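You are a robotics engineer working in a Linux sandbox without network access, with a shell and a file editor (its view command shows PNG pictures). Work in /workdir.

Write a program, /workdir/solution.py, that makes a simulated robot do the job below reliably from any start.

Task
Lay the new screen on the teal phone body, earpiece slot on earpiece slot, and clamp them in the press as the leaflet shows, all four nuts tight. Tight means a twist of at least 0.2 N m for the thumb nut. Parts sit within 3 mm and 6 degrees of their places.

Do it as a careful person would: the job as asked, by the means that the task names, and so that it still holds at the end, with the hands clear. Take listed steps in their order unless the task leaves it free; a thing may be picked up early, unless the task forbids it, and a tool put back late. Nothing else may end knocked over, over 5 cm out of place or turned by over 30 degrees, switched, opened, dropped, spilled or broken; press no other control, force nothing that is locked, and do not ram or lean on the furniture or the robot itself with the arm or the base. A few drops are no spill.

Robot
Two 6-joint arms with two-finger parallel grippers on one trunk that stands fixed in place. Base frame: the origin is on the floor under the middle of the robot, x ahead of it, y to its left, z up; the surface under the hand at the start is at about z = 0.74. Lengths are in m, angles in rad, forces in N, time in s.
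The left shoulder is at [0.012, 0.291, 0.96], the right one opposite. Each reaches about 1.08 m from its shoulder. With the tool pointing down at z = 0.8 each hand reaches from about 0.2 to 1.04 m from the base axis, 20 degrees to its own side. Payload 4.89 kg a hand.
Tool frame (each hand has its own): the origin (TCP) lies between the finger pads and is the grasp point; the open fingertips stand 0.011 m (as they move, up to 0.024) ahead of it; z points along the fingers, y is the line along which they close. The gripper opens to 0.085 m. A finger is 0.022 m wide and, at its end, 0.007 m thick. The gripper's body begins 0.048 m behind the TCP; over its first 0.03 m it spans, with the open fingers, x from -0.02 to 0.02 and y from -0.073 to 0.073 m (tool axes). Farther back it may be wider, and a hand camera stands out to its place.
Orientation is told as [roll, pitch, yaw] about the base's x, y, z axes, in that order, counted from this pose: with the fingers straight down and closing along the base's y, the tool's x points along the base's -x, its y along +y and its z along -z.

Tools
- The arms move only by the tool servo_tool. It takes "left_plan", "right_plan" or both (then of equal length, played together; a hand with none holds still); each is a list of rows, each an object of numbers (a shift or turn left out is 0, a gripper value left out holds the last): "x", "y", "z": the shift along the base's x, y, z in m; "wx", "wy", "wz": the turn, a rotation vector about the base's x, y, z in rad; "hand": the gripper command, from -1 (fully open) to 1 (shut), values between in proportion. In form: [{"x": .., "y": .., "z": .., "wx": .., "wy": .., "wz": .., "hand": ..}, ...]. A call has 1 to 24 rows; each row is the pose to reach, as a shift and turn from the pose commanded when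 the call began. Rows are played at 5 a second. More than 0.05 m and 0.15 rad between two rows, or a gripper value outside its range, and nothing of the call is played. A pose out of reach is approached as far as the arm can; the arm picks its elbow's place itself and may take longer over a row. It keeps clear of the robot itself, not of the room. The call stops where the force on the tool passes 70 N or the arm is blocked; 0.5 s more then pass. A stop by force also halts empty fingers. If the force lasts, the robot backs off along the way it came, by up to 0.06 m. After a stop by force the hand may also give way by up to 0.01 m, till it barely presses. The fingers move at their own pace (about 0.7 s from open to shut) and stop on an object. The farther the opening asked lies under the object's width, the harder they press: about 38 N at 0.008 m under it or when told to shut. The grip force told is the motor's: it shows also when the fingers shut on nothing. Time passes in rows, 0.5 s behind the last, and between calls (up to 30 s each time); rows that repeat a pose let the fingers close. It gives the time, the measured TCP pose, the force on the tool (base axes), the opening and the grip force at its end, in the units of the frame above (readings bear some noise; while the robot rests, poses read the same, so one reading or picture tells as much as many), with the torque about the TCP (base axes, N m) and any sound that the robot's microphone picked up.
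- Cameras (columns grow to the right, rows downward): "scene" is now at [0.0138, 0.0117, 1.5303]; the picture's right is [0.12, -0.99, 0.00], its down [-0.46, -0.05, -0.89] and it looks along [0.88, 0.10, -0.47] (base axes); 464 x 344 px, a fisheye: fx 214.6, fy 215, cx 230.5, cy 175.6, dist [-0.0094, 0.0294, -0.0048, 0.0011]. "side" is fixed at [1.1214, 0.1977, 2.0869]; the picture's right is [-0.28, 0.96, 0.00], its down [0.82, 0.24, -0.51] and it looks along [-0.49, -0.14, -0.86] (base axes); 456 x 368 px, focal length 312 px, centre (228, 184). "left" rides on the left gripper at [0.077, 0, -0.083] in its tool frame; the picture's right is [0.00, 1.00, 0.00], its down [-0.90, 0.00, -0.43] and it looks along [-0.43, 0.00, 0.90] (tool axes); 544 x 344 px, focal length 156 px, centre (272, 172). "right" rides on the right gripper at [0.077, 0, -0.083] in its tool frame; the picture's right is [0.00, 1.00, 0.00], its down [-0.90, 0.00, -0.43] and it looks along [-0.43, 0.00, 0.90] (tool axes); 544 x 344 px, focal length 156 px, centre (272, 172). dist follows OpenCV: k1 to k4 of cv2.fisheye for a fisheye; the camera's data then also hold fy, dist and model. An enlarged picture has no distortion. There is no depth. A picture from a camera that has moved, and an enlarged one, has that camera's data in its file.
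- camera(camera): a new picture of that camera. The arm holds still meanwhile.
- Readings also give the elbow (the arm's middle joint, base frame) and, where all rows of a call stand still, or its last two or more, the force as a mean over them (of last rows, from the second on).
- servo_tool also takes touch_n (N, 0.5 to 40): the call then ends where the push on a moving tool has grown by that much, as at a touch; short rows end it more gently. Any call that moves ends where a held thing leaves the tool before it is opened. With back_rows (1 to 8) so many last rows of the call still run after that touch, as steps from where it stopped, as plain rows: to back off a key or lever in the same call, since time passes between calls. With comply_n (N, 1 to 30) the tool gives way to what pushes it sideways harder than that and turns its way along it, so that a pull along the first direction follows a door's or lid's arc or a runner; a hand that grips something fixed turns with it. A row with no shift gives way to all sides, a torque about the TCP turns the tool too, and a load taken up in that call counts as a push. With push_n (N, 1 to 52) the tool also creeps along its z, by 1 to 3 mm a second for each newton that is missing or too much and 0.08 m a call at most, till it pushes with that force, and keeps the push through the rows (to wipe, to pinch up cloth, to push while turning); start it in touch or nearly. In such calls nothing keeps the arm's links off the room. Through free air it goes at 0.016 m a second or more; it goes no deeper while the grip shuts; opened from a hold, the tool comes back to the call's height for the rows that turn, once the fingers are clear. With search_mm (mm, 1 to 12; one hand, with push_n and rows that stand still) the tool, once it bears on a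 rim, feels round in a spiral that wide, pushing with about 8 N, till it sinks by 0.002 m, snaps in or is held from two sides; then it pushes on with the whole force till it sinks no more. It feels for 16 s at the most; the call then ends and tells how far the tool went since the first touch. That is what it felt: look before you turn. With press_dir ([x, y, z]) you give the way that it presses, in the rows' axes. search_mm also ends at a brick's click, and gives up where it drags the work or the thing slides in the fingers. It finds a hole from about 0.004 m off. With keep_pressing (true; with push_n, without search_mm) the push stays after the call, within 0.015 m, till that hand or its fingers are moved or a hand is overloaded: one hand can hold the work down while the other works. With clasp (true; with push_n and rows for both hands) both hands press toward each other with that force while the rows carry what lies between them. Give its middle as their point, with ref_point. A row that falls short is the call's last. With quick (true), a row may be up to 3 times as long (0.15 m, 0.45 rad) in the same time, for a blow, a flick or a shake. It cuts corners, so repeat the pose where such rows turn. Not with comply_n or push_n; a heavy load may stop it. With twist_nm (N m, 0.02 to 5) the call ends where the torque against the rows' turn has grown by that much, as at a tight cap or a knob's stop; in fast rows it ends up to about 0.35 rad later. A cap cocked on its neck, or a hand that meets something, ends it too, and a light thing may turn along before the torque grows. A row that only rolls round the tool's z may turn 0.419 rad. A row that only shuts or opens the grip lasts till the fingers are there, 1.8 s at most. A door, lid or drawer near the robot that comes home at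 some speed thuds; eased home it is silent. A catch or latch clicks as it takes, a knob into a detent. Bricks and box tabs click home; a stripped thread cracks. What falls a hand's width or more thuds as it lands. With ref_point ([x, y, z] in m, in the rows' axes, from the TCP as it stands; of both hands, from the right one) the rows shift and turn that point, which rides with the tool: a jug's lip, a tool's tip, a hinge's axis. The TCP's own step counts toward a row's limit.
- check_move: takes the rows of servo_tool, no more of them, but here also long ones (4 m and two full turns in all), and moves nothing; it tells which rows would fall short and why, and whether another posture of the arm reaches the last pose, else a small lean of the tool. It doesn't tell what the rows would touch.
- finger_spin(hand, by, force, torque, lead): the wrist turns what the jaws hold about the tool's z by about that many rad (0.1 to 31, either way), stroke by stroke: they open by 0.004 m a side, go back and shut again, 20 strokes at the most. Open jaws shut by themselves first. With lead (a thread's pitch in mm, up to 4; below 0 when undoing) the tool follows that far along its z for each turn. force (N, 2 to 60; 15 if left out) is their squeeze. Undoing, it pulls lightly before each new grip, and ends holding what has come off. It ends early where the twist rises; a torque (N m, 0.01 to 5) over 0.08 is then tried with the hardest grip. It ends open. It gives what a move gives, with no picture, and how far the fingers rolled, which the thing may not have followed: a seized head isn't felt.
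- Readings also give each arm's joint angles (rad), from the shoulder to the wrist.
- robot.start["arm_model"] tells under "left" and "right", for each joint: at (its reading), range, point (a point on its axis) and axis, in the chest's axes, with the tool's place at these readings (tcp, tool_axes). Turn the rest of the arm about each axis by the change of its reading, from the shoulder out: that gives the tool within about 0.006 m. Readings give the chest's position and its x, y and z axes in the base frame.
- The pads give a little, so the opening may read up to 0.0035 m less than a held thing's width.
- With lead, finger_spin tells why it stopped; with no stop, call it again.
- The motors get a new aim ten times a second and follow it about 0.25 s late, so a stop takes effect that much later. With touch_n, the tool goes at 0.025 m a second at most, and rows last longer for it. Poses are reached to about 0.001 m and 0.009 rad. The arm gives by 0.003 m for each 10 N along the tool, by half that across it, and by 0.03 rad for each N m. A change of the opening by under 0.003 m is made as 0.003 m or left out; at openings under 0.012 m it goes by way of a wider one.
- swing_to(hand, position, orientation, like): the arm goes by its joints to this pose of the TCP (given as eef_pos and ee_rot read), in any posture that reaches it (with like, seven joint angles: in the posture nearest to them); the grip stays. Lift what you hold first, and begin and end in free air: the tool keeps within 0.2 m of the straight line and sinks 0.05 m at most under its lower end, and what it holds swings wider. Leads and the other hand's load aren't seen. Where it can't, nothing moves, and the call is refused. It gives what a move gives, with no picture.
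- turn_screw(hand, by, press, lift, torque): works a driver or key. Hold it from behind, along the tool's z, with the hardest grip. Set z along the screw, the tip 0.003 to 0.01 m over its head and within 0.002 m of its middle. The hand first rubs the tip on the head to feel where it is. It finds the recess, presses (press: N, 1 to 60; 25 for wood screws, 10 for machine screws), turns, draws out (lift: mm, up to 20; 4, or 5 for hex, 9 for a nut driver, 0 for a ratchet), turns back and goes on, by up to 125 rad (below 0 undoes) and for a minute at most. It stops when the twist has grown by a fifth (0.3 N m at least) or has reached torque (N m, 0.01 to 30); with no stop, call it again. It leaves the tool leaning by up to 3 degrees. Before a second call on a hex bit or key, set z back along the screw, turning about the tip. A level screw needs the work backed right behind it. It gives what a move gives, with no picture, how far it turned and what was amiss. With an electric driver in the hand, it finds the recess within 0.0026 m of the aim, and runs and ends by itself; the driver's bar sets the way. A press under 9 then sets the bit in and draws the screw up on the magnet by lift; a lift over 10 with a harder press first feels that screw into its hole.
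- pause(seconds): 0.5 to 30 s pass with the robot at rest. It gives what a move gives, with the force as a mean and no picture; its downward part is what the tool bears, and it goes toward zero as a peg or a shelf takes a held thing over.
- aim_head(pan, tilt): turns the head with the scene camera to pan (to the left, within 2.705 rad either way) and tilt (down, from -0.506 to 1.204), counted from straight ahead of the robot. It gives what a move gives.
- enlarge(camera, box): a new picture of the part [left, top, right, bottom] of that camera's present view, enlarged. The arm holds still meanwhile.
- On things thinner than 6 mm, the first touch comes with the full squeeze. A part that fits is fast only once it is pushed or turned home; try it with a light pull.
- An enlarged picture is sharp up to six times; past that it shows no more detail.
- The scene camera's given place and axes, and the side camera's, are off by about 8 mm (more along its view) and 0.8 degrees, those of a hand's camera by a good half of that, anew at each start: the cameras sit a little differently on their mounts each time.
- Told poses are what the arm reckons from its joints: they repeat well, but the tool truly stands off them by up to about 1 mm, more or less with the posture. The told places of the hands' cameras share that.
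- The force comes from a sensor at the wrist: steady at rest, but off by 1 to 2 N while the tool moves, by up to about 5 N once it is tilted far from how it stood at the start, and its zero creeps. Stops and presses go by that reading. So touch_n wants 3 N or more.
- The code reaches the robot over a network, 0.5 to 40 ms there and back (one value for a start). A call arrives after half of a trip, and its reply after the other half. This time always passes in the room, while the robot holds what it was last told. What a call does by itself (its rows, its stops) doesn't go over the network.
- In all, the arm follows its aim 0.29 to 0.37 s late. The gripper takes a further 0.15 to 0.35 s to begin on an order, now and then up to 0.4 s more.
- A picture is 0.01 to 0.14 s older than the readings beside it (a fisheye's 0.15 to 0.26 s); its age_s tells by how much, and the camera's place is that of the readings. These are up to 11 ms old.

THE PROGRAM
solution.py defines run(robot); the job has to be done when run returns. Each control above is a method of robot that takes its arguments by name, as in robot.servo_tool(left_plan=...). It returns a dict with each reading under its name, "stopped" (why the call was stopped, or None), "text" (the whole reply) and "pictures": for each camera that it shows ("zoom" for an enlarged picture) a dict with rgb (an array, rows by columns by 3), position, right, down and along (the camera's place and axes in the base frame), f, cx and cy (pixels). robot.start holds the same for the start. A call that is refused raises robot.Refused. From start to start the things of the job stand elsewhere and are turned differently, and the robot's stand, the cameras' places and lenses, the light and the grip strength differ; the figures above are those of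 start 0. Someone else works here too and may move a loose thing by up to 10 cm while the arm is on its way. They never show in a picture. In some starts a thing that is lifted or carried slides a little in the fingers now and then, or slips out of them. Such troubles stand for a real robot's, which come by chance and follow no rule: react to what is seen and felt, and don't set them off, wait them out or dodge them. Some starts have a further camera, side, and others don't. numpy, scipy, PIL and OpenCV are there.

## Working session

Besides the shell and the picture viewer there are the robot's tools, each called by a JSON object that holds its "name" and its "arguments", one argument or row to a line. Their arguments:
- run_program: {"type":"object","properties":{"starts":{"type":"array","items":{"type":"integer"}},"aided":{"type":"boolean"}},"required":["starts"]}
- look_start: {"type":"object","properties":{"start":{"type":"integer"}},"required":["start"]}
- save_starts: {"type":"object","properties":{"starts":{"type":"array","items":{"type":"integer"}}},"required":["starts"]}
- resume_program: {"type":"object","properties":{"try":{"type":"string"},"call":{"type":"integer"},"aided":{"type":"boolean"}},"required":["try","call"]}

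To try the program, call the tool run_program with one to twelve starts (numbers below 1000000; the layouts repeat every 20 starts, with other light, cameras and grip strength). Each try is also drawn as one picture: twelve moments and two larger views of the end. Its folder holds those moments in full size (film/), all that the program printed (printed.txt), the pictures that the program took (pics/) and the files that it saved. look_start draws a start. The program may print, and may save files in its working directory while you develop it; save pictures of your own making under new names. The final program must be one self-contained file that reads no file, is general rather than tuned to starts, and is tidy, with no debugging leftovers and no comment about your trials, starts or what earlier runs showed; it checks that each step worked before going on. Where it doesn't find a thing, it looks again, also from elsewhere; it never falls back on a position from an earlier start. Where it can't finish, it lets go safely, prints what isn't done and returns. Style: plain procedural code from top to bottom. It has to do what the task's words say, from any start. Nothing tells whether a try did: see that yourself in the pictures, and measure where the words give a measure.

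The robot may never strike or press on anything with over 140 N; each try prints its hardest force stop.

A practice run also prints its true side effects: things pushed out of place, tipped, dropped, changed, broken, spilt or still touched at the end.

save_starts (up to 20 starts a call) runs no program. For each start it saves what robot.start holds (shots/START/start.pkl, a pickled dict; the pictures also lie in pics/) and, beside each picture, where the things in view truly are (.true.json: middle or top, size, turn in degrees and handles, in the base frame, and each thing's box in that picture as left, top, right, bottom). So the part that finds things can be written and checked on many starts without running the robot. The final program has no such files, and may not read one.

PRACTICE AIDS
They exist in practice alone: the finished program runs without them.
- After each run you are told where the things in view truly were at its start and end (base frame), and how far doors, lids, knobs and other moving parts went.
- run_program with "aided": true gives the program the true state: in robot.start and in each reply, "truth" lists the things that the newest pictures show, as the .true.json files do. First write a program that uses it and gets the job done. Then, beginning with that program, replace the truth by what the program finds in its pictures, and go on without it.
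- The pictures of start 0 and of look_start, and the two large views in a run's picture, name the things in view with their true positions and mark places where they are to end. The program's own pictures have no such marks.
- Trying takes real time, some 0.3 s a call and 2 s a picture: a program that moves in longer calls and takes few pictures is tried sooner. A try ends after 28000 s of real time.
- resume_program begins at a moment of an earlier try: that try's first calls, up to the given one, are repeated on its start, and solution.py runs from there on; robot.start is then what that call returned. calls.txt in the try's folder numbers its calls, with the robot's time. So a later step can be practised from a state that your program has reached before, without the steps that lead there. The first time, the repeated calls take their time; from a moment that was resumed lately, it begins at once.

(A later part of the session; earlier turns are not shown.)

```bash
cd /workdir; ls; cat build.sh; wc -l src/*; cat src/a_head.py src/b_vision.py
```

```text
__pycache__
build.sh
dev
m1.png
m2.png
m_scene.png
pics
runs
shots
solution.py
src
src_v1
start0
summ.py
#!/bin/bash
cd /workdir
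if [ "$1" = final ]; then cat src/[a-y]_*.py > solution.py; else cat src/[a-z]_*.py > solution.py; fi
python3 -m py_compile solution.py && wc -l solution.py
  164 src/a_head.py
  273 src/b_vision.py
  142 src/c_room.py
  123 src/d_motion.py
  194 src/e_survey.py
  125 src/f_locate.py
  347 src/g_handle.py
  326 src/old_task.txt
   53 src/z_debug.py
 1747 total
"""Lay a new screen on a phone body and clamp both in the screen press.

The right arm does the work and finds everything with its hand camera.
A pose is a 4 x 4 matrix. A part's origin is the middle of its underside and
its x runs along its length, toward the earpiece on the body and the screen.
The hand's origin is the TCP; its z points up the wrist, its fingers close
along its y, and its camera stands out along its -x.
"""
from itertools import product

import cv2
import numpy as np
from scipy import fft, ndimage
from scipy.optimize import least_squares
from scipy.spatial.transform import Rotation

# Length, width and height of the parts.
SIZE = {
    "base": (0.160, 0.116, 0.014),
    "bed": (0.124, 0.059, 0.004),
    "body": (0.124, 0.059, 0.007),
    "screen": (0.121, 0.056, 0.002),
    "pad": (0.124, 0.059, 0.004),
    "plate": (0.124, 0.059, 0.006),
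    "sleeve": (0.016, 0.016, 0.023),
    "lying sleeve": (0.023, 0.016, 0.016),
    "bar": (0.110, 0.018, 0.008),
    "nut": (0.026, 0.026, 0.014),
}
LAYERS = ("bed", "body", "screen", "pad", "plate")
BORE = {"sleeve": 0.0035, "nut": 0.0033}
BEVEL = {"screen": 0.0002, "plate": 0.0005, "bar": 0.0002, "nut": 0.00025}
RIM_HEIGHT = {"sleeve": 0.023, "nut": 0.008}
STUDS = ((0.040, 0.0445), (-0.040, -0.0445), (0.040, -0.0445), (-0.040, 0.0445))
STUD_TOP = 0.053
PITCH_MM = 1.0
SLOT = 0.0532
BOARD_HEIGHT, REST_HEIGHT = 0.008, 0.016

# The leaflet's steps: the places of each part on the base, as x, y, z and yaw.
SEATS = {
    "bed": [(0.0, 0.0, 0.014, 0.0)],
    "body": [(0.0, 0.0, 0.018, 0.0)],
    "screen": [(0.0, 0.0, 0.0243, 0.0)],
    "pad": [(0.0, 0.0, 0.0263, 0.0)],
    "plate": [(0.0, 0.0, 0.0303, 0.0)],
    "sleeve": [(x, y, 0.014, 0.0) for x, y in STUDS],
    "bar": [(x, 0.0, 0.037, np.pi / 2) for x, _ in STUDS[:2]],
    "nut": [(x, y, 0.045, 0.0) for x, y in STUDS],
}
STACK_TOP = 0.037

# The twist that a nut is tightened to, and the least that counts as tight (N m).
TWIST_WANTED, TWIST_NEEDED = 0.32, 0.24

# How far the fingertips stay above a part's underside. They are rounded, so
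# they have to reach below the thin parts, which overhang their rests.
GRIP_HEIGHT = {"bed": -0.0025, "body": 0.0, "screen": -0.0035, "pad": -0.0025, "plate": -0.001,
               "sleeve": 0.012, "lying sleeve": 0.001, "bar": 0.001, "nut": 0.003}

# Ranges of log(red / green), log(blue / green) and log brightness, after a
# white balance on the green mat.
COLOUR = {
    "mat": ((-0.30, -0.11), (-0.29, -0.11), (-0.9, 0.5)),
    "wood": ((0.10, 0.55), (-0.45, -0.15), (-1.0, 0.5)),
    "paper": ((-0.08, 0.12), (-0.15, 0.08), (-0.1, 2.0)),
    "orange": ((0.12, 0.50), (-1.20, -0.35), (-0.3, 2.0)),
    "base": ((-0.40, -0.07), (0.06, 0.36), (-1.2, 0.6)),
    "bed": ((0.50, 1.40), (-0.45, 0.10), (-1.6, 0.6)),
    "body": ((-1.20, -0.22), (-0.12, 0.20), (-1.6, 0.6)),
    "screen": ((-0.32, 0.08), (-0.06, 0.30), (-3.5, -0.15)),
    "pad": ((-0.12, 0.32), (-1.50, -0.50), (-0.6, 2.0)),
    "plate": ((-0.14, 0.08), (-0.09, 0.14), (-0.15, 2.0)),
    "sleeve": ((-0.08, 0.10), (-0.14, 0.08), (0.0, 2.0)),
    "lying sleeve": ((-0.08, 0.10), (-0.14, 0.08), (-0.6, 2.0)),
    "bar": ((-0.20, 0.12), (-0.07, 0.20), (-3.5, -0.15)),
    "nut": ((-0.12, 0.42), (-1.50, -0.40), (-0.5, 2.0)),
    "nut in glare": ((-0.14, 0.13), (-0.70, -0.10), (0.40, 2.0)),
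    "grey": ((-0.17, 0.12), (-0.15, 0.14), (-2.5, 2.0)),
}

# The colour just inside a part's outline, where it is not the part's own.
RIM_COLOUR = {"body": "plate", "plate": "grey", "sleeve": "grey", "lying sleeve": "grey"}

# Mixes of red, green and blue that are higher on a part than around it.
CONTRAST = {"base": (0.0, -1.5, 1.5), "bed": (1.0, -1.0, 0.0), "pad": (0.5, 0.5, -1.0),
            "body": (0.6, 0.6, 0.6), "screen": (-0.6, -0.6, -0.6)}

# The right arm: first joint, link lengths and offsets.
SHOULDER = np.array([0.06, -0.42, 0.96])
ARM_LENGTH, ARM_OFFSET, WRIST_LINK, HAND_LENGTH = 0.817, 0.134, 0.1, 0.242
WIDEST = 0.085
LEANS = np.radians((0, -8, 8, -16, 16, -24, 24, -32, 32, -40, 40, -48, 48))

# The robot with its last reply, and what the program has learnt about the bench.
arm = {}
bench = {}


class Trouble(Exception):
    """A step that could not be done."""


# ---------------------------------------------------------------- geometry

def pose(position, rotation=(0.0, 0.0, 0.0)):
    """Pose from a position and a rotation vector."""
    matrix = np.eye(4)
    matrix[:3, :3] = Rotation.from_rotvec(rotation).as_matrix()
    matrix[:3, 3] = position
    return matrix


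def flat_pose(x, y, z, yaw=0.0):
    return pose((x, y, z), (0.0, 0.0, yaw))


def hand_pose(position, angles=(0.0, 0.0, 0.0)):
    """Pose from a position and roll, pitch and yaw."""
    return pose(position, Rotation.from_euler("xyz", angles).as_rotvec())


def angles_of(matrix):
    return Rotation.from_matrix(matrix[:3, :3]).as_euler("xyz")


def raised(matrix, by):
    return pose((0.0, 0.0, by)) @ matrix


def tilt_of(matrix):
    return np.arccos(np.clip(matrix[2, 2], -1, 1))


def apply(matrix, points):
    return np.asarray(points, float) @ matrix[:3, :3].T + matrix[:3, 3]


def inverse(matrix):
    return np.linalg.inv(matrix)


def yaw_of(matrix):
    return np.arctan2(matrix[1, 0], matrix[0, 0])


def level(matrix):
    return flat_pose(*matrix[:3, 3], yaw_of(matrix))


def wrap(angle, period=2 * np.pi):
    return (angle + period / 2) % period - period / 2


def apart(a, b):
    """Level distance between two poses."""
    return np.linalg.norm(a[:2, 3] - b[:2, 3])


def fingertip(opening):
    """How far the fingertips stand ahead of the TCP at this opening."""
    return np.sqrt(0.06 ** 2 - (opening / 2 - 0.0055) ** 2) - 0.0359


# ------------------------------------------------------------------ vision

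def told_camera(picture):
    matrix = pose(picture["position"])
    matrix[:3, :3] = np.column_stack([picture[k] for k in ("right", "down", "along")])
    return matrix


def true_camera(view, mount=None):
    mount = bench["mount"] if mount is None else mount
    return view["camera"] @ pose(mount[:3], mount[3:])


def project(view, points, mount=None):
    local = apply(inverse(true_camera(view, mount)), points)
    return local[..., :2] / np.maximum(local[..., 2:], 1e-3) * view["f"] + view["centre"]


def make_view(picture, hand, opening):
    return {"rgb": cv2.GaussianBlur(picture["rgb"].astype(np.float32), (0, 0), 0.7),
            "camera": hand @ arm["camera"], "hand": hand, "opening": opening,
            "f": picture["f"], "centre": np.array([picture["cx"], picture["cy"]]) - 0.5}


def sample(view, pixels):
    pixels = np.clip(pixels, -9, 9999).astype(np.float32)
    return cv2.remap(view["rgb"], pixels[..., 0], pixels[..., 1], cv2.INTER_LINEAR,
                     borderMode=cv2.BORDER_REPLICATE)


def visible(view, points, margin=0.001, covers=()):
    """Which points are in the picture and behind neither the gripper nor a covering part."""
    pixels = project(view, points)
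    height, width = view["rgb"].shape[:2]
    seen = np.all((pixels > 3) & (pixels < (width - 4, height - 4)), axis=-1)
    camera = true_camera(view)[:3, 3]
    eye = apply(inverse(view["hand"]), camera)
    ray = apply(inverse(view["hand"]), points) - eye
    for side in (-0.012, 0.0, 0.012):
        share = (side - eye[0]) / np.maximum(ray[..., 0], 1e-6)
        out = np.abs(eye[1] + share * ray[..., 1]) - view["opening"] / 2
        up = fingertip(view["opening"]) + eye[2] + share * ray[..., 2]
        finger = (up > -margin) & (out > -margin) & (out < 0.009 + margin + 0.6 * up)
        seen &= ~((share < 1) & (finger | (up > 0.04)))
    for kind, place in covers:
        half = np.array(SIZE[kind]) / 2
        eye = apply(inverse(place), camera)
        ray = apply(inverse(place), points) - eye + 1e-9
        low, high = (((0, 0, half[2]) + sign * (half + margin) - eye) / ray for sign in (-1, 1))
        enters, leaves = np.minimum(low, high).max(axis=-1), np.maximum(low, high).min(axis=-1)
        seen &= (enters > leaves) | (enters > 0.97)
    return seen


def tones(rgb):
    logs = np.log(rgb + 4.0)
    red, green, blue = logs[..., 0], logs[..., 1], logs[..., 2]
    return np.stack([red - green, blue - green, green], axis=-1) - bench["white"]


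def likeness(tone, colour):
    """How well each tone fits a colour, from 0 to 1."""
    low, high = np.array(COLOUR[colour]).T
    inside = np.minimum(tone - low, high - tone) / (0.06, 0.06, 0.3)
    like = np.clip(inside + 0.5, 0, 1).min(axis=-1).astype(np.float32)
    return np.maximum(like, likeness(tone, "nut in glare")) if colour == "nut" else like


def balance_white(view):
    """Take the colour cast and the brightness from the green mat."""
    tone = (tones(view["rgb"]) + bench["white"]).reshape(-1, 3)
    green = tone[(tone[:, 0] < -0.1) & (tone[:, 1] < -0.06) & (tone[:, 2] > 3.7)]
    if len(green) < 500:
        return False
    bench["white"] = np.median(green, axis=0) + (0.2, 0.2, 0.0)
    return True


def plan_view(view, middle, half, z, step):
    """The picture laid onto a level plane: points, tones and what is seen."""
    xs = np.arange(-half[0], half[0], step) + middle[0]
    ys = np.arange(-half[1], half[1], step) + middle[1]
    points = np.stack(np.broadcast_arrays(xs[:, None], ys[None, :], z), axis=-1)
    return points, tones(sample(view, project(view, points))), visible(view, points, 0.003)


def patches(kind, x, y):
    """A part's looks from above, as (mask, colour, weight) over part coordinates."""
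    length, width, _ = SIZE[kind]
    if kind in BORE:
        radius = np.hypot(x, y)
        ring = (radius > BORE[kind] + 0.0008) & (radius < width / 2 - 0.0008)
        around = (radius > width / 2 + 0.0015) & (radius < width / 2 + 0.005)
        return [(ring, kind, 1.0), (around, kind, -0.8), (radius < 0.002, kind, -0.35)]
    edge = np.maximum(np.abs(x) - length / 2, np.abs(y) - width / 2)
    if kind == "body":
        battery = (np.abs(x + 0.008) < 0.024) & (np.abs(y) < 0.017)
        chip = (np.abs(x - 0.035) < 0.007) & (np.abs(y - 0.011) < 0.007)
        frame = (edge < -0.006) & (np.abs(x + 0.008) > 0.032) & ~chip
        return [(battery, "screen", 0.35), (chip, "orange", 0.35), (frame, "plate", 0.45),
                (battery, "plate", -0.3), (frame, "screen", -0.3), (battery, "orange", -0.4),
                (edge < 0, "wood", -0.4)]
    ends = np.abs(x) > length / 2
    around = (edge > 0.002) & (edge < 0.007)
    return [(edge < -0.001, kind, 1.0), (around & ends, kind, -0.5), (around & ~ends, kind, -0.6)]


def detect(view, kind, middle, half, floor):
    """Places where a level part may lie on this floor, as (score, pose), best first."""
    length, width, height = SIZE[kind]
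    step = 0.001 if kind in BORE else 0.002 if width < 0.03 else 0.003
    cells = int((np.hypot(length, width) / 2 + 0.008) / step)
    height *= 0.5 if kind == "lying sleeve" else 1.0
    points, tone, seen = plan_view(view, middle, np.add(half, cells * step), floor + height, step)
    x, y = np.mgrid[cells:-cells - 1:-1, cells:-cells - 1:-1] * step
    shape = [fft.next_fast_len(n, True) for n in seen.shape]
    spectra = {colour: fft.rfft2(likeness(tone, colour) * seen, shape)
               for _, colour, _ in patches(kind, x, y)}
    spectra["unseen"] = fft.rfft2((~seen).astype(np.float32), shape)
    points = points[cells:-cells, cells:-cells]
    yaws = [0.0] if kind in BORE else np.radians(np.arange(0, 360 if kind == "body" else 180, 5))
    scores = []
    for yaw in yaws:
        kernels = {colour: np.zeros(x.shape, np.float32) for colour in spectra}
        along, across = x * np.cos(yaw) + y * np.sin(yaw), y * np.cos(yaw) - x * np.sin(yaw)
        for mask, colour, weight in patches(kind, along, across):
            kernels[colour] += weight * mask / mask.sum()
            kernels["unseen"] += 0.5 * min(weight, 0) * mask / mask.sum()
        total = sum(spectra[colour] * fft.rfft2(kernels[colour], shape) for colour in spectra)
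        scores.append(fft.irfft2(total, shape)[2 * cells:seen.shape[0], 2 * cells:seen.shape[1]])
    scores = np.array(scores)
    best, found = scores.max(axis=0), []
    while best.max() > 0.35 and len(found) < 12:
        i, j = np.unravel_index(best.argmax(), best.shape)
        found.append((best[i, j], flat_pose(*points[i, j, :2], floor, yaws[scores[:, i, j].argmax()])))
        local = np.abs(apply(inverse(found[-1][1]), points))
        best[(local[..., 0] < 0.7 * length + 0.006) & (local[..., 1] < 0.7 * width + 0.004)] = 0
    return found


def circle(x, radius, z, count):
    """Points on a circle and their outward normals; a negative radius makes it a hole."""
    turn = np.linspace(0, 2 * np.pi, count, endpoint=False)
    out = np.column_stack([np.cos(turn), np.sin(turn), 0 * turn])
    return np.hstack([out * radius + (x, 0, z), out])


def rectangle(x, length, width, z, corner, sign=1):
    """Points on a rectangle's sides and their normals; sign -1 makes it a hole."""
    rim = []
    for axis, (extent, span) in enumerate(((length, width), (width, length))):
        for side in (-1, 1):
            for offset in np.linspace(corner - span / 2, span / 2 - corner, max(12, int(span / 0.003))):
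                if span > 2 * corner:
                    rim.append(np.r_[np.roll([side * extent / 2, offset], axis) + (x, 0), z,
                                     np.roll([side * sign, 0], axis), 0])
    return np.array(rim)


def lying_outline(eye):
    """The edges of a sleeve that lies on its side, as seen from this point."""
    length, radius = SIZE["lying sleeve"][0], SIZE["lying sleeve"][1] / 2
    toward = np.arctan2(eye[1], eye[2] - radius)
    rim = []
    for side, share in product((-1, 1), np.linspace(-0.4, 0.4, 12)):
        flank = toward + side * np.pi / 2
        end = toward + 1.5 * share + np.pi * (side * eye[0] > length / 2)
        rim += [(share * length, radius * np.sin(flank), radius * (1 + np.cos(flank)), 0, side, 0),
                (side * length / 2, radius * np.sin(end), radius * (1 + np.cos(end)), side, 0, 0)]
    return np.array(rim)


def outline(kind, place, eye):
    """Points on the edges by which a part is told, and their normals, in its own frame."""
    length, width, height = SIZE[kind] - np.array([2, 2, 0]) * BEVEL.get(kind, 0.0)
    eye = apply(inverse(place), eye)
    if kind == "lying sleeve":
        return np.hsplit(lying_outline(eye), 2)
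    if kind == "body":
        rim = np.vstack([rectangle(0, 0.1128, 0.0488, height, 0.002),
                         rectangle(-0.0081, 0.054, 0.0384, height, 0.002, -1)])
        return np.hsplit(rim, 2)
    if kind in BORE:
        rim = circle(0, width / 2, height, 40)
    else:
        rim = rectangle(0, length, width, height, 0.006 if kind in LAYERS else 0.002)
    facing = np.sum((eye - rim[:, :3]) * rim[:, 3:], axis=1) / np.linalg.norm(eye - rim[:, :3], axis=1)
    if kind in BORE:
        foot = rim[facing > 0.3] - (0, 0, RIM_HEIGHT[kind], 0, 0, 0)
        rim = np.vstack([rim, foot, circle(0, -BORE[kind], height, 20)])
    elif kind == "bar":
        rim = np.vstack([rim[facing < 0.03]] + [circle(x, -0.0037, height, 20) for x in (-0.0445, 0.0445)])
    elif kind == "base":
        rim = rim[facing < 0.2] - (0, 0, 0.0008, 0, 0, 0)
    elif kind != "plate":
        rim[facing > 0, 2] = 0.0
    if kind == "screen":
        rim = np.vstack([rim, rectangle(SLOT, 0.0036, 0.0165, height, 0.003, -1)])
    return np.hsplit(rim, 2)


def find_edges(view, kind, place, reach, covers=()):
    """Edges within reach of a part's outline: model points, pixels, normals, scales."""
    eye = true_camera(view)[:3, 3]
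    points, normals = outline(kind, place, eye)
    keep = visible(view, apply(place, points), covers=covers)
    points, normals = points[keep], normals[keep]
    if not len(points):
        return points, np.zeros((0, 2)), np.zeros((0, 2)), np.zeros(0)
    pixels = project(view, apply(place, points))
    along = project(view, apply(place, points + 1e-4 * np.cross((0, 0, 1), normals))) - pixels
    along /= np.linalg.norm(along, axis=1, keepdims=True)
    out = along[:, ::-1] * (1, -1)
    outward = np.sum((project(view, apply(place, points + 1e-4 * normals)) - pixels) * out, axis=1)
    out *= np.sign(outward)[:, None]
    scale = view["f"] / apply(inverse(true_camera(view)), apply(place, points))[:, 2]
    window = np.maximum(reach * scale, 1.5)[:, None]
    steps = np.arange(-int(window.max() + 4) * 2, int(window.max() + 4) * 2 + 1) * 0.5
    line = pixels[:, None] + steps[None, :, None] * out[:, None]
    rgb = np.mean([sample(view, line + k * along[:, None]) for k in (-1.5, 0, 1.5)], axis=0)
    drop = np.roll(rgb, 1, axis=1) - np.roll(rgb, -1, axis=1)
    drop /= np.exp([bench["white"][0], 0.0, bench["white"][1]])
    slope = drop @ CONTRAST[kind] if kind in CONTRAST else np.linalg.norm(drop, axis=2)
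    slope = np.maximum(slope, 0)
    before, after = np.roll(slope, 1, axis=1), np.roll(slope, -1, axis=1)
    like = likeness(tones(rgb), RIM_COLOUR.get(kind, kind))
    inside = np.maximum(np.roll(like, 3, axis=1), np.roll(like, 5, axis=1))
    outside = np.roll(like, -5, axis=1)
    score = slope / (slope + 12) * (0.15 * (kind != "plate") + inside) * (1 - 0.4 * outside)
    score *= (slope >= before) & (slope > after) & (slope > 3) & (np.abs(steps) < window)
    score *= np.exp(-0.7 * (steps / window) ** 2)
    rows, best = np.arange(len(points)), score.argmax(axis=1)
    left, peak, right = before[rows, best], slope[rows, best], after[rows, best]
    shift = steps[best] + 0.25 * (left - right) / np.minimum(left - 2 * peak + right, -1e-6)
    good = score[rows, best] > 0.06
    return points[good], (pixels + shift[:, None] * out)[good], out[good], scale[good]


def edge_errors(view, place, edges, mount=None):
    """Distances, in mm, between an outline and the edges found for it."""
    points, pixels, out, scale = edges
    return np.sum((project(view, apply(place, points), mount) - pixels) * out, axis=1) / scale * 1000


def fit(views, kind, place, slack, reach=0.004, covers=()):
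    """Refine a part's pose on the edges in one or more pictures.

    slack is how far it may be off along and about its own axes. Returns the pose
    and the share of the visible outline that has an edge right on it.
    """
    slack = np.array(slack, float)
    free = np.flatnonzero(slack)

    def moved(values):
        change = np.zeros(6)
        change[free] = values * slack[free]
        return place @ pose(change[:3], change[3:])

    def errors(values):
        return np.concatenate([edge_errors(view, moved(values), edge) for view, edge in zip(views, edges)])

    values = np.zeros(len(free))
    for window in (reach, reach / 2, 0.001, 0.0006):
        edges = [find_edges(view, kind, moved(values), window, covers) for view in views]
        scales = np.concatenate([edge[3] for edge in edges])
        if len(scales) < 12:
            return place, 0.0
        values = least_squares(lambda v: np.r_[errors(v) / (window * 200), v], values, loss="cauchy", xtol=1e-4).x
    fitted, expected = moved(values), 0
    for view in views:
        points, _ = outline(kind, fitted, true_camera(view)[:3, 3])
        expected += max(visible(view, apply(fitted, points), covers=covers).sum(), 0.4 * len(points))
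    return fitted, np.sum(np.abs(errors(values)) < np.maximum(0.45, 600 / scales)) / expected
```

```bash
cd /workdir; cat src/c_room.py src/d_motion.py
```

```text
# -------------------------------------------------------------- clearances

def arm_heading(hand):
    """Angle of the arm's first joint with the hand at this pose."""
    wrist = apply(hand, (0, 0, HAND_LENGTH)) - SHOULDER
    return np.arctan2(wrist[1], wrist[0]) - np.arcsin(min(1, ARM_OFFSET / np.hypot(*wrist[:2])))


def arm_room(hand):
    """How far the arm stays from full stretch, from its last joint's stop and from the wall."""
    heading = arm_heading(hand)
    side = np.array([-np.sin(heading), np.cos(heading), 0.0])
    link = np.cross(side, hand[:3, 2])
    wrist = apply(hand, (0, 0, HAND_LENGTH))
    forearm = wrist - WRIST_LINK * link / np.linalg.norm(link) - ARM_OFFSET * side
    stretch = np.linalg.norm(forearm - SHOULDER)
    return min(ARM_LENGTH - 0.008 - stretch, stretch - 0.25,
               (2.85 - abs(wrap(yaw_of(hand) - heading))) / 4,
               min(forearm[1], wrist[1]) - 0.078 - bench["wall"])


def hand_points(opening):
    """Points on the outside of the fingers, the gripper's body and the camera."""
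    points = []
    for up, out in ((0.0, 0.008), (0.009, 0.008), (0.018, 0.008), (0.026, 0.014), (0.035, 0.020),
                    (0.05, 0.031), (0.068, 0.04), (0.085, 0.05)):
        depth = 0.011 if up < 0.03 else 0.02
        for y in (opening / 2, min(opening / 2 + out, 0.073)):
            points += [(x, sign * y, up - fingertip(opening))
                       for x in np.linspace(-depth, depth, 5) for sign in (-1, 1)]
    points += [(x, y, 0.065) for x in (-0.1, -0.075, -0.05) for y in (-0.04, -0.02, 0, 0.02, 0.04)]
    return np.array(points)


def block(kind, place):
    """A part as an upright block: pose, half length, half width, rounding and top."""
    length, width, height = SIZE[kind]
    top = place[2, 3] + np.abs(place[2, :3]) @ (length / 2, width / 2, height)
    return level(place), length / 2, width / 2, width / 2 if kind in BORE else 0.0, top


def stud_blocks():
    return [(bench["base"] @ pose((*stud, 0)), 0.003, 0.003, 0.003, bench["table"] + STUD_TOP)
            for stud in STUDS]


def blocks_around(thing, place):
    """What stands higher than the underside of this thing, when it is at this place."""
    blocks = [block(other["kind"], other["pose"]) for other in bench["loose"] if other is not thing]
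    blocks += [block(kind, bench["base"] @ seat) for kind, seat in bench["placed"]]
    for rest in bench["rests"]:
        blocks += [(rest, 0.077, 0.047, 0.0, bench["table"] + BOARD_HEIGHT),
                   (rest, 0.047, 0.018, 0.0, bench["table"] + REST_HEIGHT)]
    blocks += [block("base", bench["base"])] + stud_blocks()
    return [b for b in blocks if b[4] > place[2, 3] + 0.002 and apart(b[0], place) < 0.2]


def hand_room(points, blocks):
    """How far these points stay from the blocks and from the leaflet, which leans back."""
    foot = np.interp(points[:, 1], *bench["leaflet"])
    room = np.min(foot + 0.45 * (points[:, 2] - bench["table"]) - points[:, 0])
    for place, length, width, rounding, top in blocks:
        local = np.abs((points - place[:3, 3]) @ place[:3, :2])
        beside = np.linalg.norm(np.maximum(local - (length, width) + rounding, 0), axis=1) - rounding
        room = min(room, np.maximum(beside, points[:, 2] - top).min())
    return room


def fingers_at(x, z, lean, turn, opening):
    """The hand in a part's frame, with the lowest corner of its fingertips at height z."""
    return hand_pose((x, 0, z + 0.009 * abs(np.sin(lean))), (0, lean, turn)) @ pose((0, 0, fingertip(opening)))


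def grips(kind):
    """Ways to hold a part, as (cost, hand pose in the part's frame), best first."""
    turns = np.radians(np.arange(0, 360, 15 if kind in BORE else 180))
    shifts = (0.0, -0.008, 0.008, -0.016, 0.016, -0.024, 0.024) if SIZE[kind][0] > 0.1 else (0.0,)
    ways = [(abs(shift) * 25 + abs(lean) * 2 + (lean != 0),
             fingers_at(shift, GRIP_HEIGHT[kind], lean, turn, SIZE[kind][1]))
            for turn, shift, lean in product(turns, shifts, LEANS)]
    return sorted(ways, key=lambda way: way[0])


def crowding(hand, opening, blocks):
    """A cost for the hand at this pose, and above it: infinite where it doesn't fit."""
    if tilt_of(hand) > 0.9 or apply(hand, (-0.1, 0, 0.065))[2] < bench["table"] + 0.02:
        return np.inf
    reach = min(arm_room(hand), arm_room(at_height(hand, travel_height() + 0.01)))
    if reach < 0:
        return np.inf
    room = hand_room(apply(hand, hand_points(opening)), blocks)
    if room < 0.001:
        return np.inf
    turn = abs(wrap(yaw_of(hand) - arm_heading(hand)))
    return 200 * max(0.007 - room, 0) + 40 * max(0.01 - reach, 0) + 0.03 * turn


def opening_for(kind):
    return SIZE[kind][1] + (0.012 if kind in LAYERS else 0.008)


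def poses_like(kind, place):
    """The poses in which a part looks the same as in this one."""
    step = 30 if kind in BORE else 360 if kind in ("body", "screen") else 180
    return [place @ flat_pose(0, 0, 0, turn) for turn in np.radians(np.arange(0, 360, step))]


def grip_frame(thing):
    """A thing's pose, rolled level about its lower side, so that the fingers close level."""
    place = thing["pose"]
    roll, pitch, yaw = angles_of(place)
    middle = apply(place, (0, 0, SIZE[thing["kind"]][2] / 2))
    frame = hand_pose(middle, (0, 0 if thing["kind"] in BORE else pitch, yaw))
    return frame @ pose((0, 0, -SIZE[thing["kind"]][2] / 2 - abs(np.sin(roll)) * SIZE[thing["kind"]][1] / 2))


def goal_cost(thing, goal, grip):
    """A cost for letting go at a goal. In the press, the camera should be over the base."""
    kind, hand = thing["kind"], goal @ grip
    if not covers_point("base", bench["base"], goal[:3, 3], 0.0):
        return crowding(hand, opening_for(kind), blocks_around(thing, goal))
    eye = apply(inverse(bench["base"]) @ hand, arm["camera"][:3, 3])
    overhang = np.max(np.abs(eye[:2]) - np.array(SIZE["base"][:2]) / 2, initial=0.0)
    return crowding(hand, SIZE[kind][1] + 0.008, stud_blocks() if kind in LAYERS else []) + 5 * min(overhang, 0.06)


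def plan_grip(thing, goals, upright):
    """The best grip on a thing that also brings it to one of the goals: (grip, goal) or None."""
    kind, frame = thing["kind"], grip_frame(thing)
    blocks = blocks_around(thing, thing["pose"])
    best, lowest = None, np.inf
    for cost, grip in grips(kind):
        if cost >= lowest or upright and tilt_of(grip) > 0.01:
            continue
        cost += crowding(frame @ grip, opening_for(kind), blocks)
        for goal in goals if cost < lowest else ():
            total = cost + goal_cost(thing, goal, grip)
            if total < lowest:
                best, lowest = (grip, goal), total
    return best


# ------------------------------------------------------------------ motion

def call(tool, **arguments):
    arm["reply"] = {**arm["reply"], **getattr(arm["robot"], tool)(**arguments)}
    return arm["reply"]


def hand_now(side="right"):
    return hand_pose(arm["reply"][side + "_eef_pos"], arm["reply"][side + "_ee_rot"])


def opening_now():
    return arm["reply"]["right_grip_width"]


def grip_value(opening):
    return float(np.clip(1 - 2 * opening / 0.0853, -1, 1))


def path(start, goal, step=0.045):
    """Poses from start to goal, turning the way that the last joint allows."""
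    ends = [np.r_[hand[:3, 3], angles_of(hand)] for hand in (start, goal)]
    for end, hand in zip(ends, (start, goal)):
        end[5] = arm_heading(hand) + wrap(end[5] - arm_heading(hand))
    change = ends[1] - ends[0]
    count = int(max(np.linalg.norm(change[:3]) / step, np.abs(change[3:]).sum() / 0.125)) + 1
    return [hand_pose(*np.split(ends[0] + change * k / count, 2)) for k in range(1, count + 1)]


def play(poses, opening=None, side="right", **options):
    """Move the hand through these poses. False if it was stopped on the way."""
    start = hand_now(side)
    for first in range(0, len(poses), 20):
        rows = []
        for hand in poses[first:first + 20]:
            turn = Rotation.from_matrix(hand[:3, :3] @ start[:3, :3].T).as_rotvec()
            values = np.r_[hand[:3, 3] - start[:3, 3], turn].tolist()
            rows.append(dict(zip(("x", "y", "z", "wx", "wy", "wz"), values)))
            if opening is not None:
                rows[-1]["hand"] = grip_value(opening)
        if call("servo_tool", **{side + "_plan": rows}, **options)["stopped"]:
            return False
        start = hand
    return True


def move(goal, opening=None, step=0.045):
    return play(path(hand_now(), goal, step), opening)


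def settle(goal, within):
    """Bring the hand closer to a pose that it has nearly reached."""
    for _ in range(3):
        miss = inverse(hand_now()) @ goal
        if np.linalg.norm(miss[:3, 3]) < within and np.abs(angles_of(miss)).max() < 16 * within:
            break
        move(goal)


def set_opening(opening):
    call("servo_tool", right_plan=[{"hand": grip_value(opening)}])


def travel_height():
    """Height of the TCP at which the fingertips pass over the studs."""
    return bench["table"] + STUD_TOP + 0.042


def at_height(hand, z):
    return raised(hand, z - hand[2, 3])


def rise(z):
    """Go straight up to this height."""
    return hand_now()[2, 3] > z - 0.002 or move(at_height(hand_now(), z), step=0.02)


def travel(goal, opening=None):
    """Go to a pose above the things on the bench, turning where the arm has room."""
    if not rise(min(goal[2, 3], travel_height())):
        return False
    start = hand_now()
    poses = path(start, goal)
    if min(map(free_room, poses)) < min(free_room(start), free_room(goal), 0.0) - 0.002:
        middle = (0.6, -0.2, max(start[2, 3], goal[2, 3]))
        before, after = hand_pose(middle, angles_of(start)), hand_pose(middle, angles_of(goal))
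        poses = path(start, before) + path(before, after) + path(after, goal)
    return play(poses, opening)


def free_room(hand):
    return min(arm_room(hand), hand_room(apply(hand, hand_points(0.06)), []))


def lower(goal, overshoot=0.003, force=4.0, **options):
    """Go down to a pose and a little beyond it till something is touched.

    Returns how far above that pose the hand then is.
    """
    near = raised(goal, 0.004)
    poses = path(hand_now(), near, 0.005) if hand_now()[2, 3] > near[2, 3] else []
    play(poses + path(near, raised(goal, -overshoot), 0.001), touch_n=force, **options)
    return hand_now()[2, 3] - goal[2, 3]


def look(middle, radius):
    """A picture of the right camera, enlarged on a level disc."""
    turn = np.linspace(0, 2 * np.pi, 16, endpoint=False)
    rim = middle + radius * np.column_stack([np.cos(turn), np.sin(turn), 0 * turn])
    whole = arm["robot"].start["pictures"]["right"]
    pixels = project(make_view(whole, hand_now(), 0.0), rim)
    size = np.array(whole["rgb"].shape[1::-1])
    low, high = np.clip(pixels.min(axis=0), 0, size), np.clip(pixels.max(axis=0), 0, size)
    span = np.clip(np.max((high - low) / size), 1 / 6, 1) * size
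    corner = np.clip((low + high - span) / 2, 0, size - span)
    reply = call("enlarge", camera="right", box=np.r_[corner, corner + span].round().astype(int).tolist())
    return make_view(reply["pictures"]["zoom"], hand_now(), opening_now())


def look_wide():
    return make_view(call("camera", camera="right")["pictures"]["right"], hand_now(), opening_now())
```

```bash
cd /workdir; cat src/e_survey.py src/f_locate.py
```

```text
# ------------------------------------------------------- getting to know the bench

def viewpoint(x, y, height, yaw=0.0):
    """An upright pose as near over this place as the arm has room for."""
    hand = flat_pose(x, y, bench["table"] + height, yaw)
    for _ in range(40):
        if free_room(hand) > 0.01:
            break
        hand[:2, 3] += 0.05 * ((0.55, -0.2) - hand[:2, 3])
    return hand


def find_wall(view):
    """The wall stands right beside the table's right edge."""
    points, tone, seen = plan_view(view, (0.72, -0.6), (0.2, 0.3), bench["table"], 0.003)
    wood = (likeness(tone, "wood") * seen).sum(axis=0) > 25
    if wood.any():
        bench["wall"] = points[0, wood.argmax(), 1] - 0.012


def find_leaflet(views):
    """Find the foot of the paper that stands behind the work."""
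    paper = False
    for view in views:
        points, tone, seen = plan_view(view, bench["base"][:2, 3] + (0.21, 0.0), (0.15, 0.45),
                                       bench["table"], 0.004)
        paper = paper | (likeness(tone, "paper") * seen > 0.5)
    for thing in bench["loose"] + [{"kind": "base", "pose": bench["base"]}]:
        local = np.abs(apply(inverse(thing["pose"]), points))
        paper &= np.any(local[..., :2] > np.array(SIZE[thing["kind"]][:2]) / 2 + 0.025, axis=-1)
    labels, _ = ndimage.label(ndimage.binary_opening(paper & (points[..., 1] > bench["wall"] + 0.02)))
    paper = (labels > 0) & (np.bincount(labels.ravel())[labels] > 100)
    foot = np.where(paper, points[..., 0], 2.0).min(axis=0)
    bench["leaflet"] = points[0, :, 1], ndimage.minimum_filter1d(foot, 13) - 0.002


def find_base():
    """Look for the press base from high up. Returns the picture that shows it."""
    for x, y in ((0.58, -0.25), (0.66, -0.1), (0.5, -0.3), (0.72, -0.25)):
        travel(viewpoint(x, y, 0.34), WIDEST)
        view = look_wide()
        if not balance_white(view):
            continue
        find_wall(view)
        for _, place in detect(view, "base", (0.78, -0.22), (0.25, 0.3), bench["table"])[:3]:
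            travel(viewpoint(*place[:2, 3] - (0.02, 0.0), 0.16))
            if locate_base(place, 0.04, height_slack=0.01):
                return view
    raise Trouble("the press base was not found")


def locate_base(guess, radius, height_slack=0.0):
    """Find the base near a guess, from where the hand is. Its studs keep their numbers."""
    view = look(guess[:3, 3], 0.09 + radius)
    for _, place in detect(view, "base", guess[:2, 3], (radius, radius), bench["table"])[:2]:
        place = place @ flat_pose(0, 0, 0, np.pi * (place[:2, 0] @ guess[:2, 0] < 0))
        place, quality = fit([view], "base", place, (0.01, 0.01, height_slack, height_slack, height_slack, 0.1), 0.006)
        if quality > 0.6:
            bench["base"] = flat_pose(*place[:2, 3], bench["table"], yaw_of(place))
            return True
    return False


def feel_table():
    """Take the bench's height from a touch on the middle of the base."""
    top = SIZE["base"][2] + fingertip(0.02)
    hand = at_height(bench["base"], bench["table"] + top)
    hand = min(poses_like("base", hand), key=lambda h: crowding(h, 0.02, []))
    travel(at_height(hand, travel_height()), 0.02)
    gap = lower(raised(hand, 0.002), overshoot=0.008)
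    touched = arm["reply"]["stopped"] and abs(gap) < 0.008
    if touched:
        bench["table"] = hand_now()[2, 3] - top
        bench["base"][2, 3] = bench["table"]
    rise(travel_height())
    return touched


def calibrate():
    """Work out how the camera sits on the hand from several pictures of the base."""
    views, edges = [], []
    for x, y, height, yaw in ((0, 0, 0.11, 0), (-0.03, 0.04, 0.15, 1.1), (0, 0, 0.11, 2.2),
                              (-0.04, -0.03, 0.2, 0), (0, 0, 0.11, -2.3), (0, 0.02, 0.12, -1.2)):
        travel(viewpoint(*bench["base"][:2, 3] + (x, y), height, yaw), WIDEST)
        view = look(bench["base"][:3, 3], 0.11)
        for _, place in detect(view, "base", bench["base"][:2, 3], (0.03, 0.03), bench["table"])[:1]:
            place = place @ flat_pose(0, 0, 0, np.pi * (place[:2, 0] @ bench["base"][:2, 0] < 0))
            place, quality = fit([view], "base", place, (0.01, 0.01, 0.01, 0.02, 0.02, 0.1), 0.006)
            if quality > 0.6:
                views.append(view)
                edges.append(find_edges(view, "base", place, 0.0008))
    if len(views) < 5:
        return False

    def errors(values):
        place = bench["base"] @ flat_pose(values[6], values[7], 0, values[8])
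        return [edge_errors(view, place, edge, values[:6]) for view, edge in zip(views, edges)]

    values = least_squares(lambda v: np.concatenate(errors(v)), np.zeros(9),
                           loss="soft_l1", f_scale=0.15, x_scale=0.001).x
    if max(np.median(np.abs(error)) for error in errors(values)) > 0.45:
        return False
    bench["mount"] = values[:6]
    bench["base"] = bench["base"] @ flat_pose(values[6], values[7], 0, values[8])
    return True


def face_label():
    """Count the base's directions so that its label is in front, as the leaflet's view is."""
    if bench["base"][0, 1] < 0:
        bench["base"] = bench["base"] @ flat_pose(0, 0, 0, np.pi)
    front = apply(bench["base"], (0, -0.07, 0))
    travel(viewpoint(*front[:2], 0.1, yaw_of(bench["base"]) + np.pi / 2))
    view = look(front, 0.075)
    x, z = np.meshgrid(np.arange(-0.07, 0.07, 0.001), (0.006, 0.008, 0.01))
    face = apply(bench["base"], np.stack([x, 0 * x - SIZE["base"][1] / 2, z], axis=-1))
    red = sample(view, project(view, face))[..., 0]
    note("label", red[np.abs(x) < 0.03].mean(), red[np.abs(x) > 0.04].mean())
    if red[np.abs(x) < 0.03].mean() < 1.25 * red[np.abs(x) > 0.04].mean():
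        bench["base"] = bench["base"] @ flat_pose(0, 0, 0, np.pi)


def covers_point(kind, place, point, margin):
    local = np.abs(apply(inverse(place), point))
    return bool(np.all(local[:2] < np.array(SIZE[kind][:2]) / 2 + margin))


def shapes_of(kind):
    return ("sleeve", "lying sleeve") if "sleeve" in kind else (kind,)


def free_seats(kind):
    """The places of this kind of part that are still empty, in the base's frame."""
    seats = [flat_pose(*seat) for seat in SEATS[kind]]
    return [seat for seat in seats
            if not any(other == kind and apart(seat, taken) < 0.01 for other, taken in bench["placed"])]


def candidates(view, kind):
    """What looks like a loose part of this kind, as (score, pose).

    A part on the press or on its side has been dropped, and so ranks lower.
    """
    found, middle = [], bench["base"][:2, 3]
    for rank, shape in enumerate(shapes_of(kind)):
        floor = bench["table"] + (REST_HEIGHT if kind in LAYERS else 0.0)
        hits = detect(view, shape, middle - (0.05, 0.03), (0.28, 0.45), floor)
        hits = [hit for hit in hits if not covers_point("base", bench["base"], hit[1][:3, 3], 0.0)]
        for height in (SIZE["base"][2], STACK_TOP):
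            hits += [(score - 0.25, place)
                     for score, place in detect(view, shape, middle, (0.085, 0.085), bench["table"] + height)]
        found += [(score - 0.25 * rank - 0.5 * apart(place, bench["base"]), place) for score, place in hits]
    eye = true_camera(view)[:3, 3]
    for other, seat in bench["placed"]:
        top = apply(bench["base"] @ seat, (0, 0, SIZE[other][2])) - eye
        found = [(score, place) for score, place in found if other != kind or 0.008 < np.linalg.norm(
            np.cross(apply(place, (0, 0, SIZE[kind][2])) - eye, top / np.linalg.norm(top)))]
    return found


def survey(shift=(0.0, 0.0)):
    """Look over the whole mat and list the parts that are still to be placed."""
    views = []
    for offset in ((-0.14, -0.2), (0.02, -0.2), (0.02, 0.15), (-0.14, 0.15), (0.05, 0.0)):
        travel(viewpoint(*bench["base"][:2, 3] + offset + shift, 0.28), WIDEST)
        views.append(look(np.r_[hand_now()[:2, 3] + (0.04, 0.0), bench["table"]], 0.18))
    bench["loose"] = []
    for kind in LAYERS + ("bar", "nut", "sleeve"):
        count = len(free_seats(kind))
        found = [hit for view in views if count for hit in candidates(view, kind)]
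        for _, place in sorted(found, key=lambda hit: -hit[0]):
            taken = [(thing["kind"], thing["pose"]) for thing in bench["loose"]]
            taken += [("nut", spot) for other, spot in bench["mistaken"] if other == kind]
            if count and not any(covers_point(*other, place[:3, 3], 0.008) for other in taken):
                bench["loose"].append({"kind": kind, "pose": place})
                count -= 1
    return views


def get_ready():
    park = path(hand_now("left"), flat_pose(0.45, 0.42, 1.08))
    play(park, side="left")
    for _ in range(4):
        wide = find_base()
        if feel_table() and calibrate():
            break
    else:
        raise Trouble("the hand camera could not be calibrated on the base")
    find_wall(wide)
    face_label()
    find_leaflet(survey())
    bench["rests"] = [thing["pose"] for thing in bench["loose"] if thing["kind"] in LAYERS]


# --------------------------------------------------------- finding one part

def level_slack(kind, along):
    return along, along, 0.0, 0.0, 0.0, 0.0 if kind in BORE else 0.1


def look_at(kind, place, margin):
    return look(apply(place, (0, 0, SIZE[kind][2] / 2)), SIZE[kind][0] / 2 + margin)


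def placed_parts():
    return [(kind, bench["base"] @ seat) for kind, seat in bench["placed"]]


def follow_base(covers=()):
    """Measure the base again from where the hand is. False if it has been moved."""
    view = look(bench["base"][:3, 3], 0.1)
    place, quality = fit([view], "base", bench["base"], level_slack("base", 0.003), 0.003,
                         list(covers) + placed_parts())
    if quality > 0.6:
        bench["base"] = place
    return quality > 0.6


def refind_base():
    for height in (0.16, 0.25):
        travel(viewpoint(*bench["base"][:2, 3] - (0.03, 0.0), height))
        if locate_base(bench["base"], 0.12):
            return
    raise Trouble("the press base is lost from sight")


def earpiece_first(views, place):
    """The screen's pose with its x toward the light earpiece slot."""
    x, y = np.meshgrid(SLOT + np.arange(-0.007, 0.0071, 0.001), np.linspace(-0.005, 0.005, 5))
    ends, contrasts = poses_like("pad", place), []
    for end in ends:
        strip = apply(end, np.stack([x, y, 0 * x + SIZE["screen"][2]], axis=-1))
        light = np.mean([sample(view, project(view, strip)) for view in views], axis=(0, 1, 3))
        contrasts.append(np.max(light[4:-4] - np.maximum(light[:-8], light[8:])))
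    return ends[np.argmax(contrasts)]


def sightings(views, kind, guess):
    """Level poses near a guess on which two pictures agree, nearest first."""
    eyes = [true_camera(view)[:3, 3] for view in views]
    top = np.array([0, 0, SIZE[kind][2] * (0.5 if kind == "lying sleeve" else 1.0)])
    hits = [detect(view, kind, guess[:2, 3], (0.04, 0.04), guess[2, 3])[:3] for view in views]
    found = []
    for (_, first), (_, second) in product(*hits):
        rays = np.column_stack([first[:3, 3] + top - eyes[0], eyes[1] - second[:3, 3] - top])
        shares = np.linalg.lstsq(rays, eyes[1] - eyes[0], rcond=None)[0]
        point = eyes[0] + shares[0] * rays[:, 0] - top
        miss = np.linalg.norm(rays @ shares - eyes[1] + eyes[0])
        if miss < 0.008 and -0.015 < point[2] - bench["table"] < 0.08:
            found.append(flat_pose(*point, yaw_of(first)))
    return sorted(found, key=lambda place: apart(place, guess))


def fit_askew(views, kind, place):
    """Fit a part that may lie at any height and tilt."""
    slack = 0.008, 0.008, 0.008, 0.3 * (kind != "lying sleeve"), 0.3, 0.0 if kind in BORE else 0.1
    best, quality = place, 0.0
    for tilt in product((0.0, -0.3, 0.3), (0.0, -0.25, 0.25), (0.0,)):
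        if quality < 0.8:
            tried = fit(views, kind, place @ pose((0, 0, 0), np.multiply(tilt, slack[3:]) / 0.3), slack, 0.005)
            best, quality = max((best, quality), tried, key=lambda result: result[1])
    if kind == "screen":
        return fit(views, kind, earpiece_first(views, best), slack, 0.002)
    return best, quality


def laid_level(views, kind, place):
    """The pose of a part that lies level, at the height of the table or a rest if it is on one."""
    if tilt_of(place) > (0.05 if SIZE[kind][1] > 0.03 else 0.12) or abs(place[2, 0]) * SIZE[kind][0] > 0.004:
        return place
    place = level(place)
    for height in (0.0, BOARD_HEIGHT, REST_HEIGHT):
        if abs(bench["table"] + height - place[2, 3]) < 0.0025 and not on_press(place):
            place = at_height(place, bench["table"] + height)
    return fit(views, kind, place, level_slack(kind, 0.003), 0.002)[0]


def on_press(place):
    return covers_point("base", bench["base"], place[:3, 3], 0.0)


def locate(thing):
    """Look at a thing from two sides and see exactly how it lies. False if it isn't there."""
    guess, views = thing["pose"], []
    hand = viewpoint(*guess[:2, 3] + (0.02, -0.04), 0.14)
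    for hand in (hand, viewpoint(*hand[:2, 3] + (0.0, 0.08), 0.14)):
        travel(hand, WIDEST)
        views.append(look_at(thing["kind"], guess, 0.04))
    if on_press(guess) and not follow_base([(thing["kind"], guess)]):
        refind_base()
    kind, (place, quality) = thing["kind"], fit_askew(views, thing["kind"], guess)
    for shape in shapes_of(kind) if quality < 0.88 else ():
        for seen in sightings(views, shape, guess):
            seen, better = fit_askew(views, shape, seen)
            if better > quality + 0.03 and not is_placed(shape, seen):
                kind, place, quality = shape, seen, better
    found = quality > 0.68 and not is_placed(kind, place) and place[2, 3] > bench["table"] - 0.004
    if found:
        thing.update(kind=kind, pose=laid_level(views, kind, place))
    note("locate", kind, found, quality, np.degrees(angles_of(place)).round(), (place[:3, 3] * 1000).round(1), truth_near(kind, place))
    return found


def is_placed(kind, place):
    return any(other == kind and np.linalg.norm(seat[:3, 3] - place[:3, 3]) < 0.008
               for other, seat in placed_parts())


def seat_under(thing, lowest, highest):
    """The free seat that a thing is in, within these heights above it, or None."""
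    for seat in free_seats(thing["kind"]) if thing["kind"] in SEATS else ():
        for place in poses_like(thing["kind"], bench["base"] @ seat):
            off = inverse(place) @ thing["pose"]
            straight = thing["kind"] in BORE or abs(yaw_of(off)) < 0.07 and tilt_of(off) < 0.04
            if straight and np.linalg.norm(off[:2, 3]) < 0.0028 and lowest < off[2, 3] < highest:
                return seat
    return None
```

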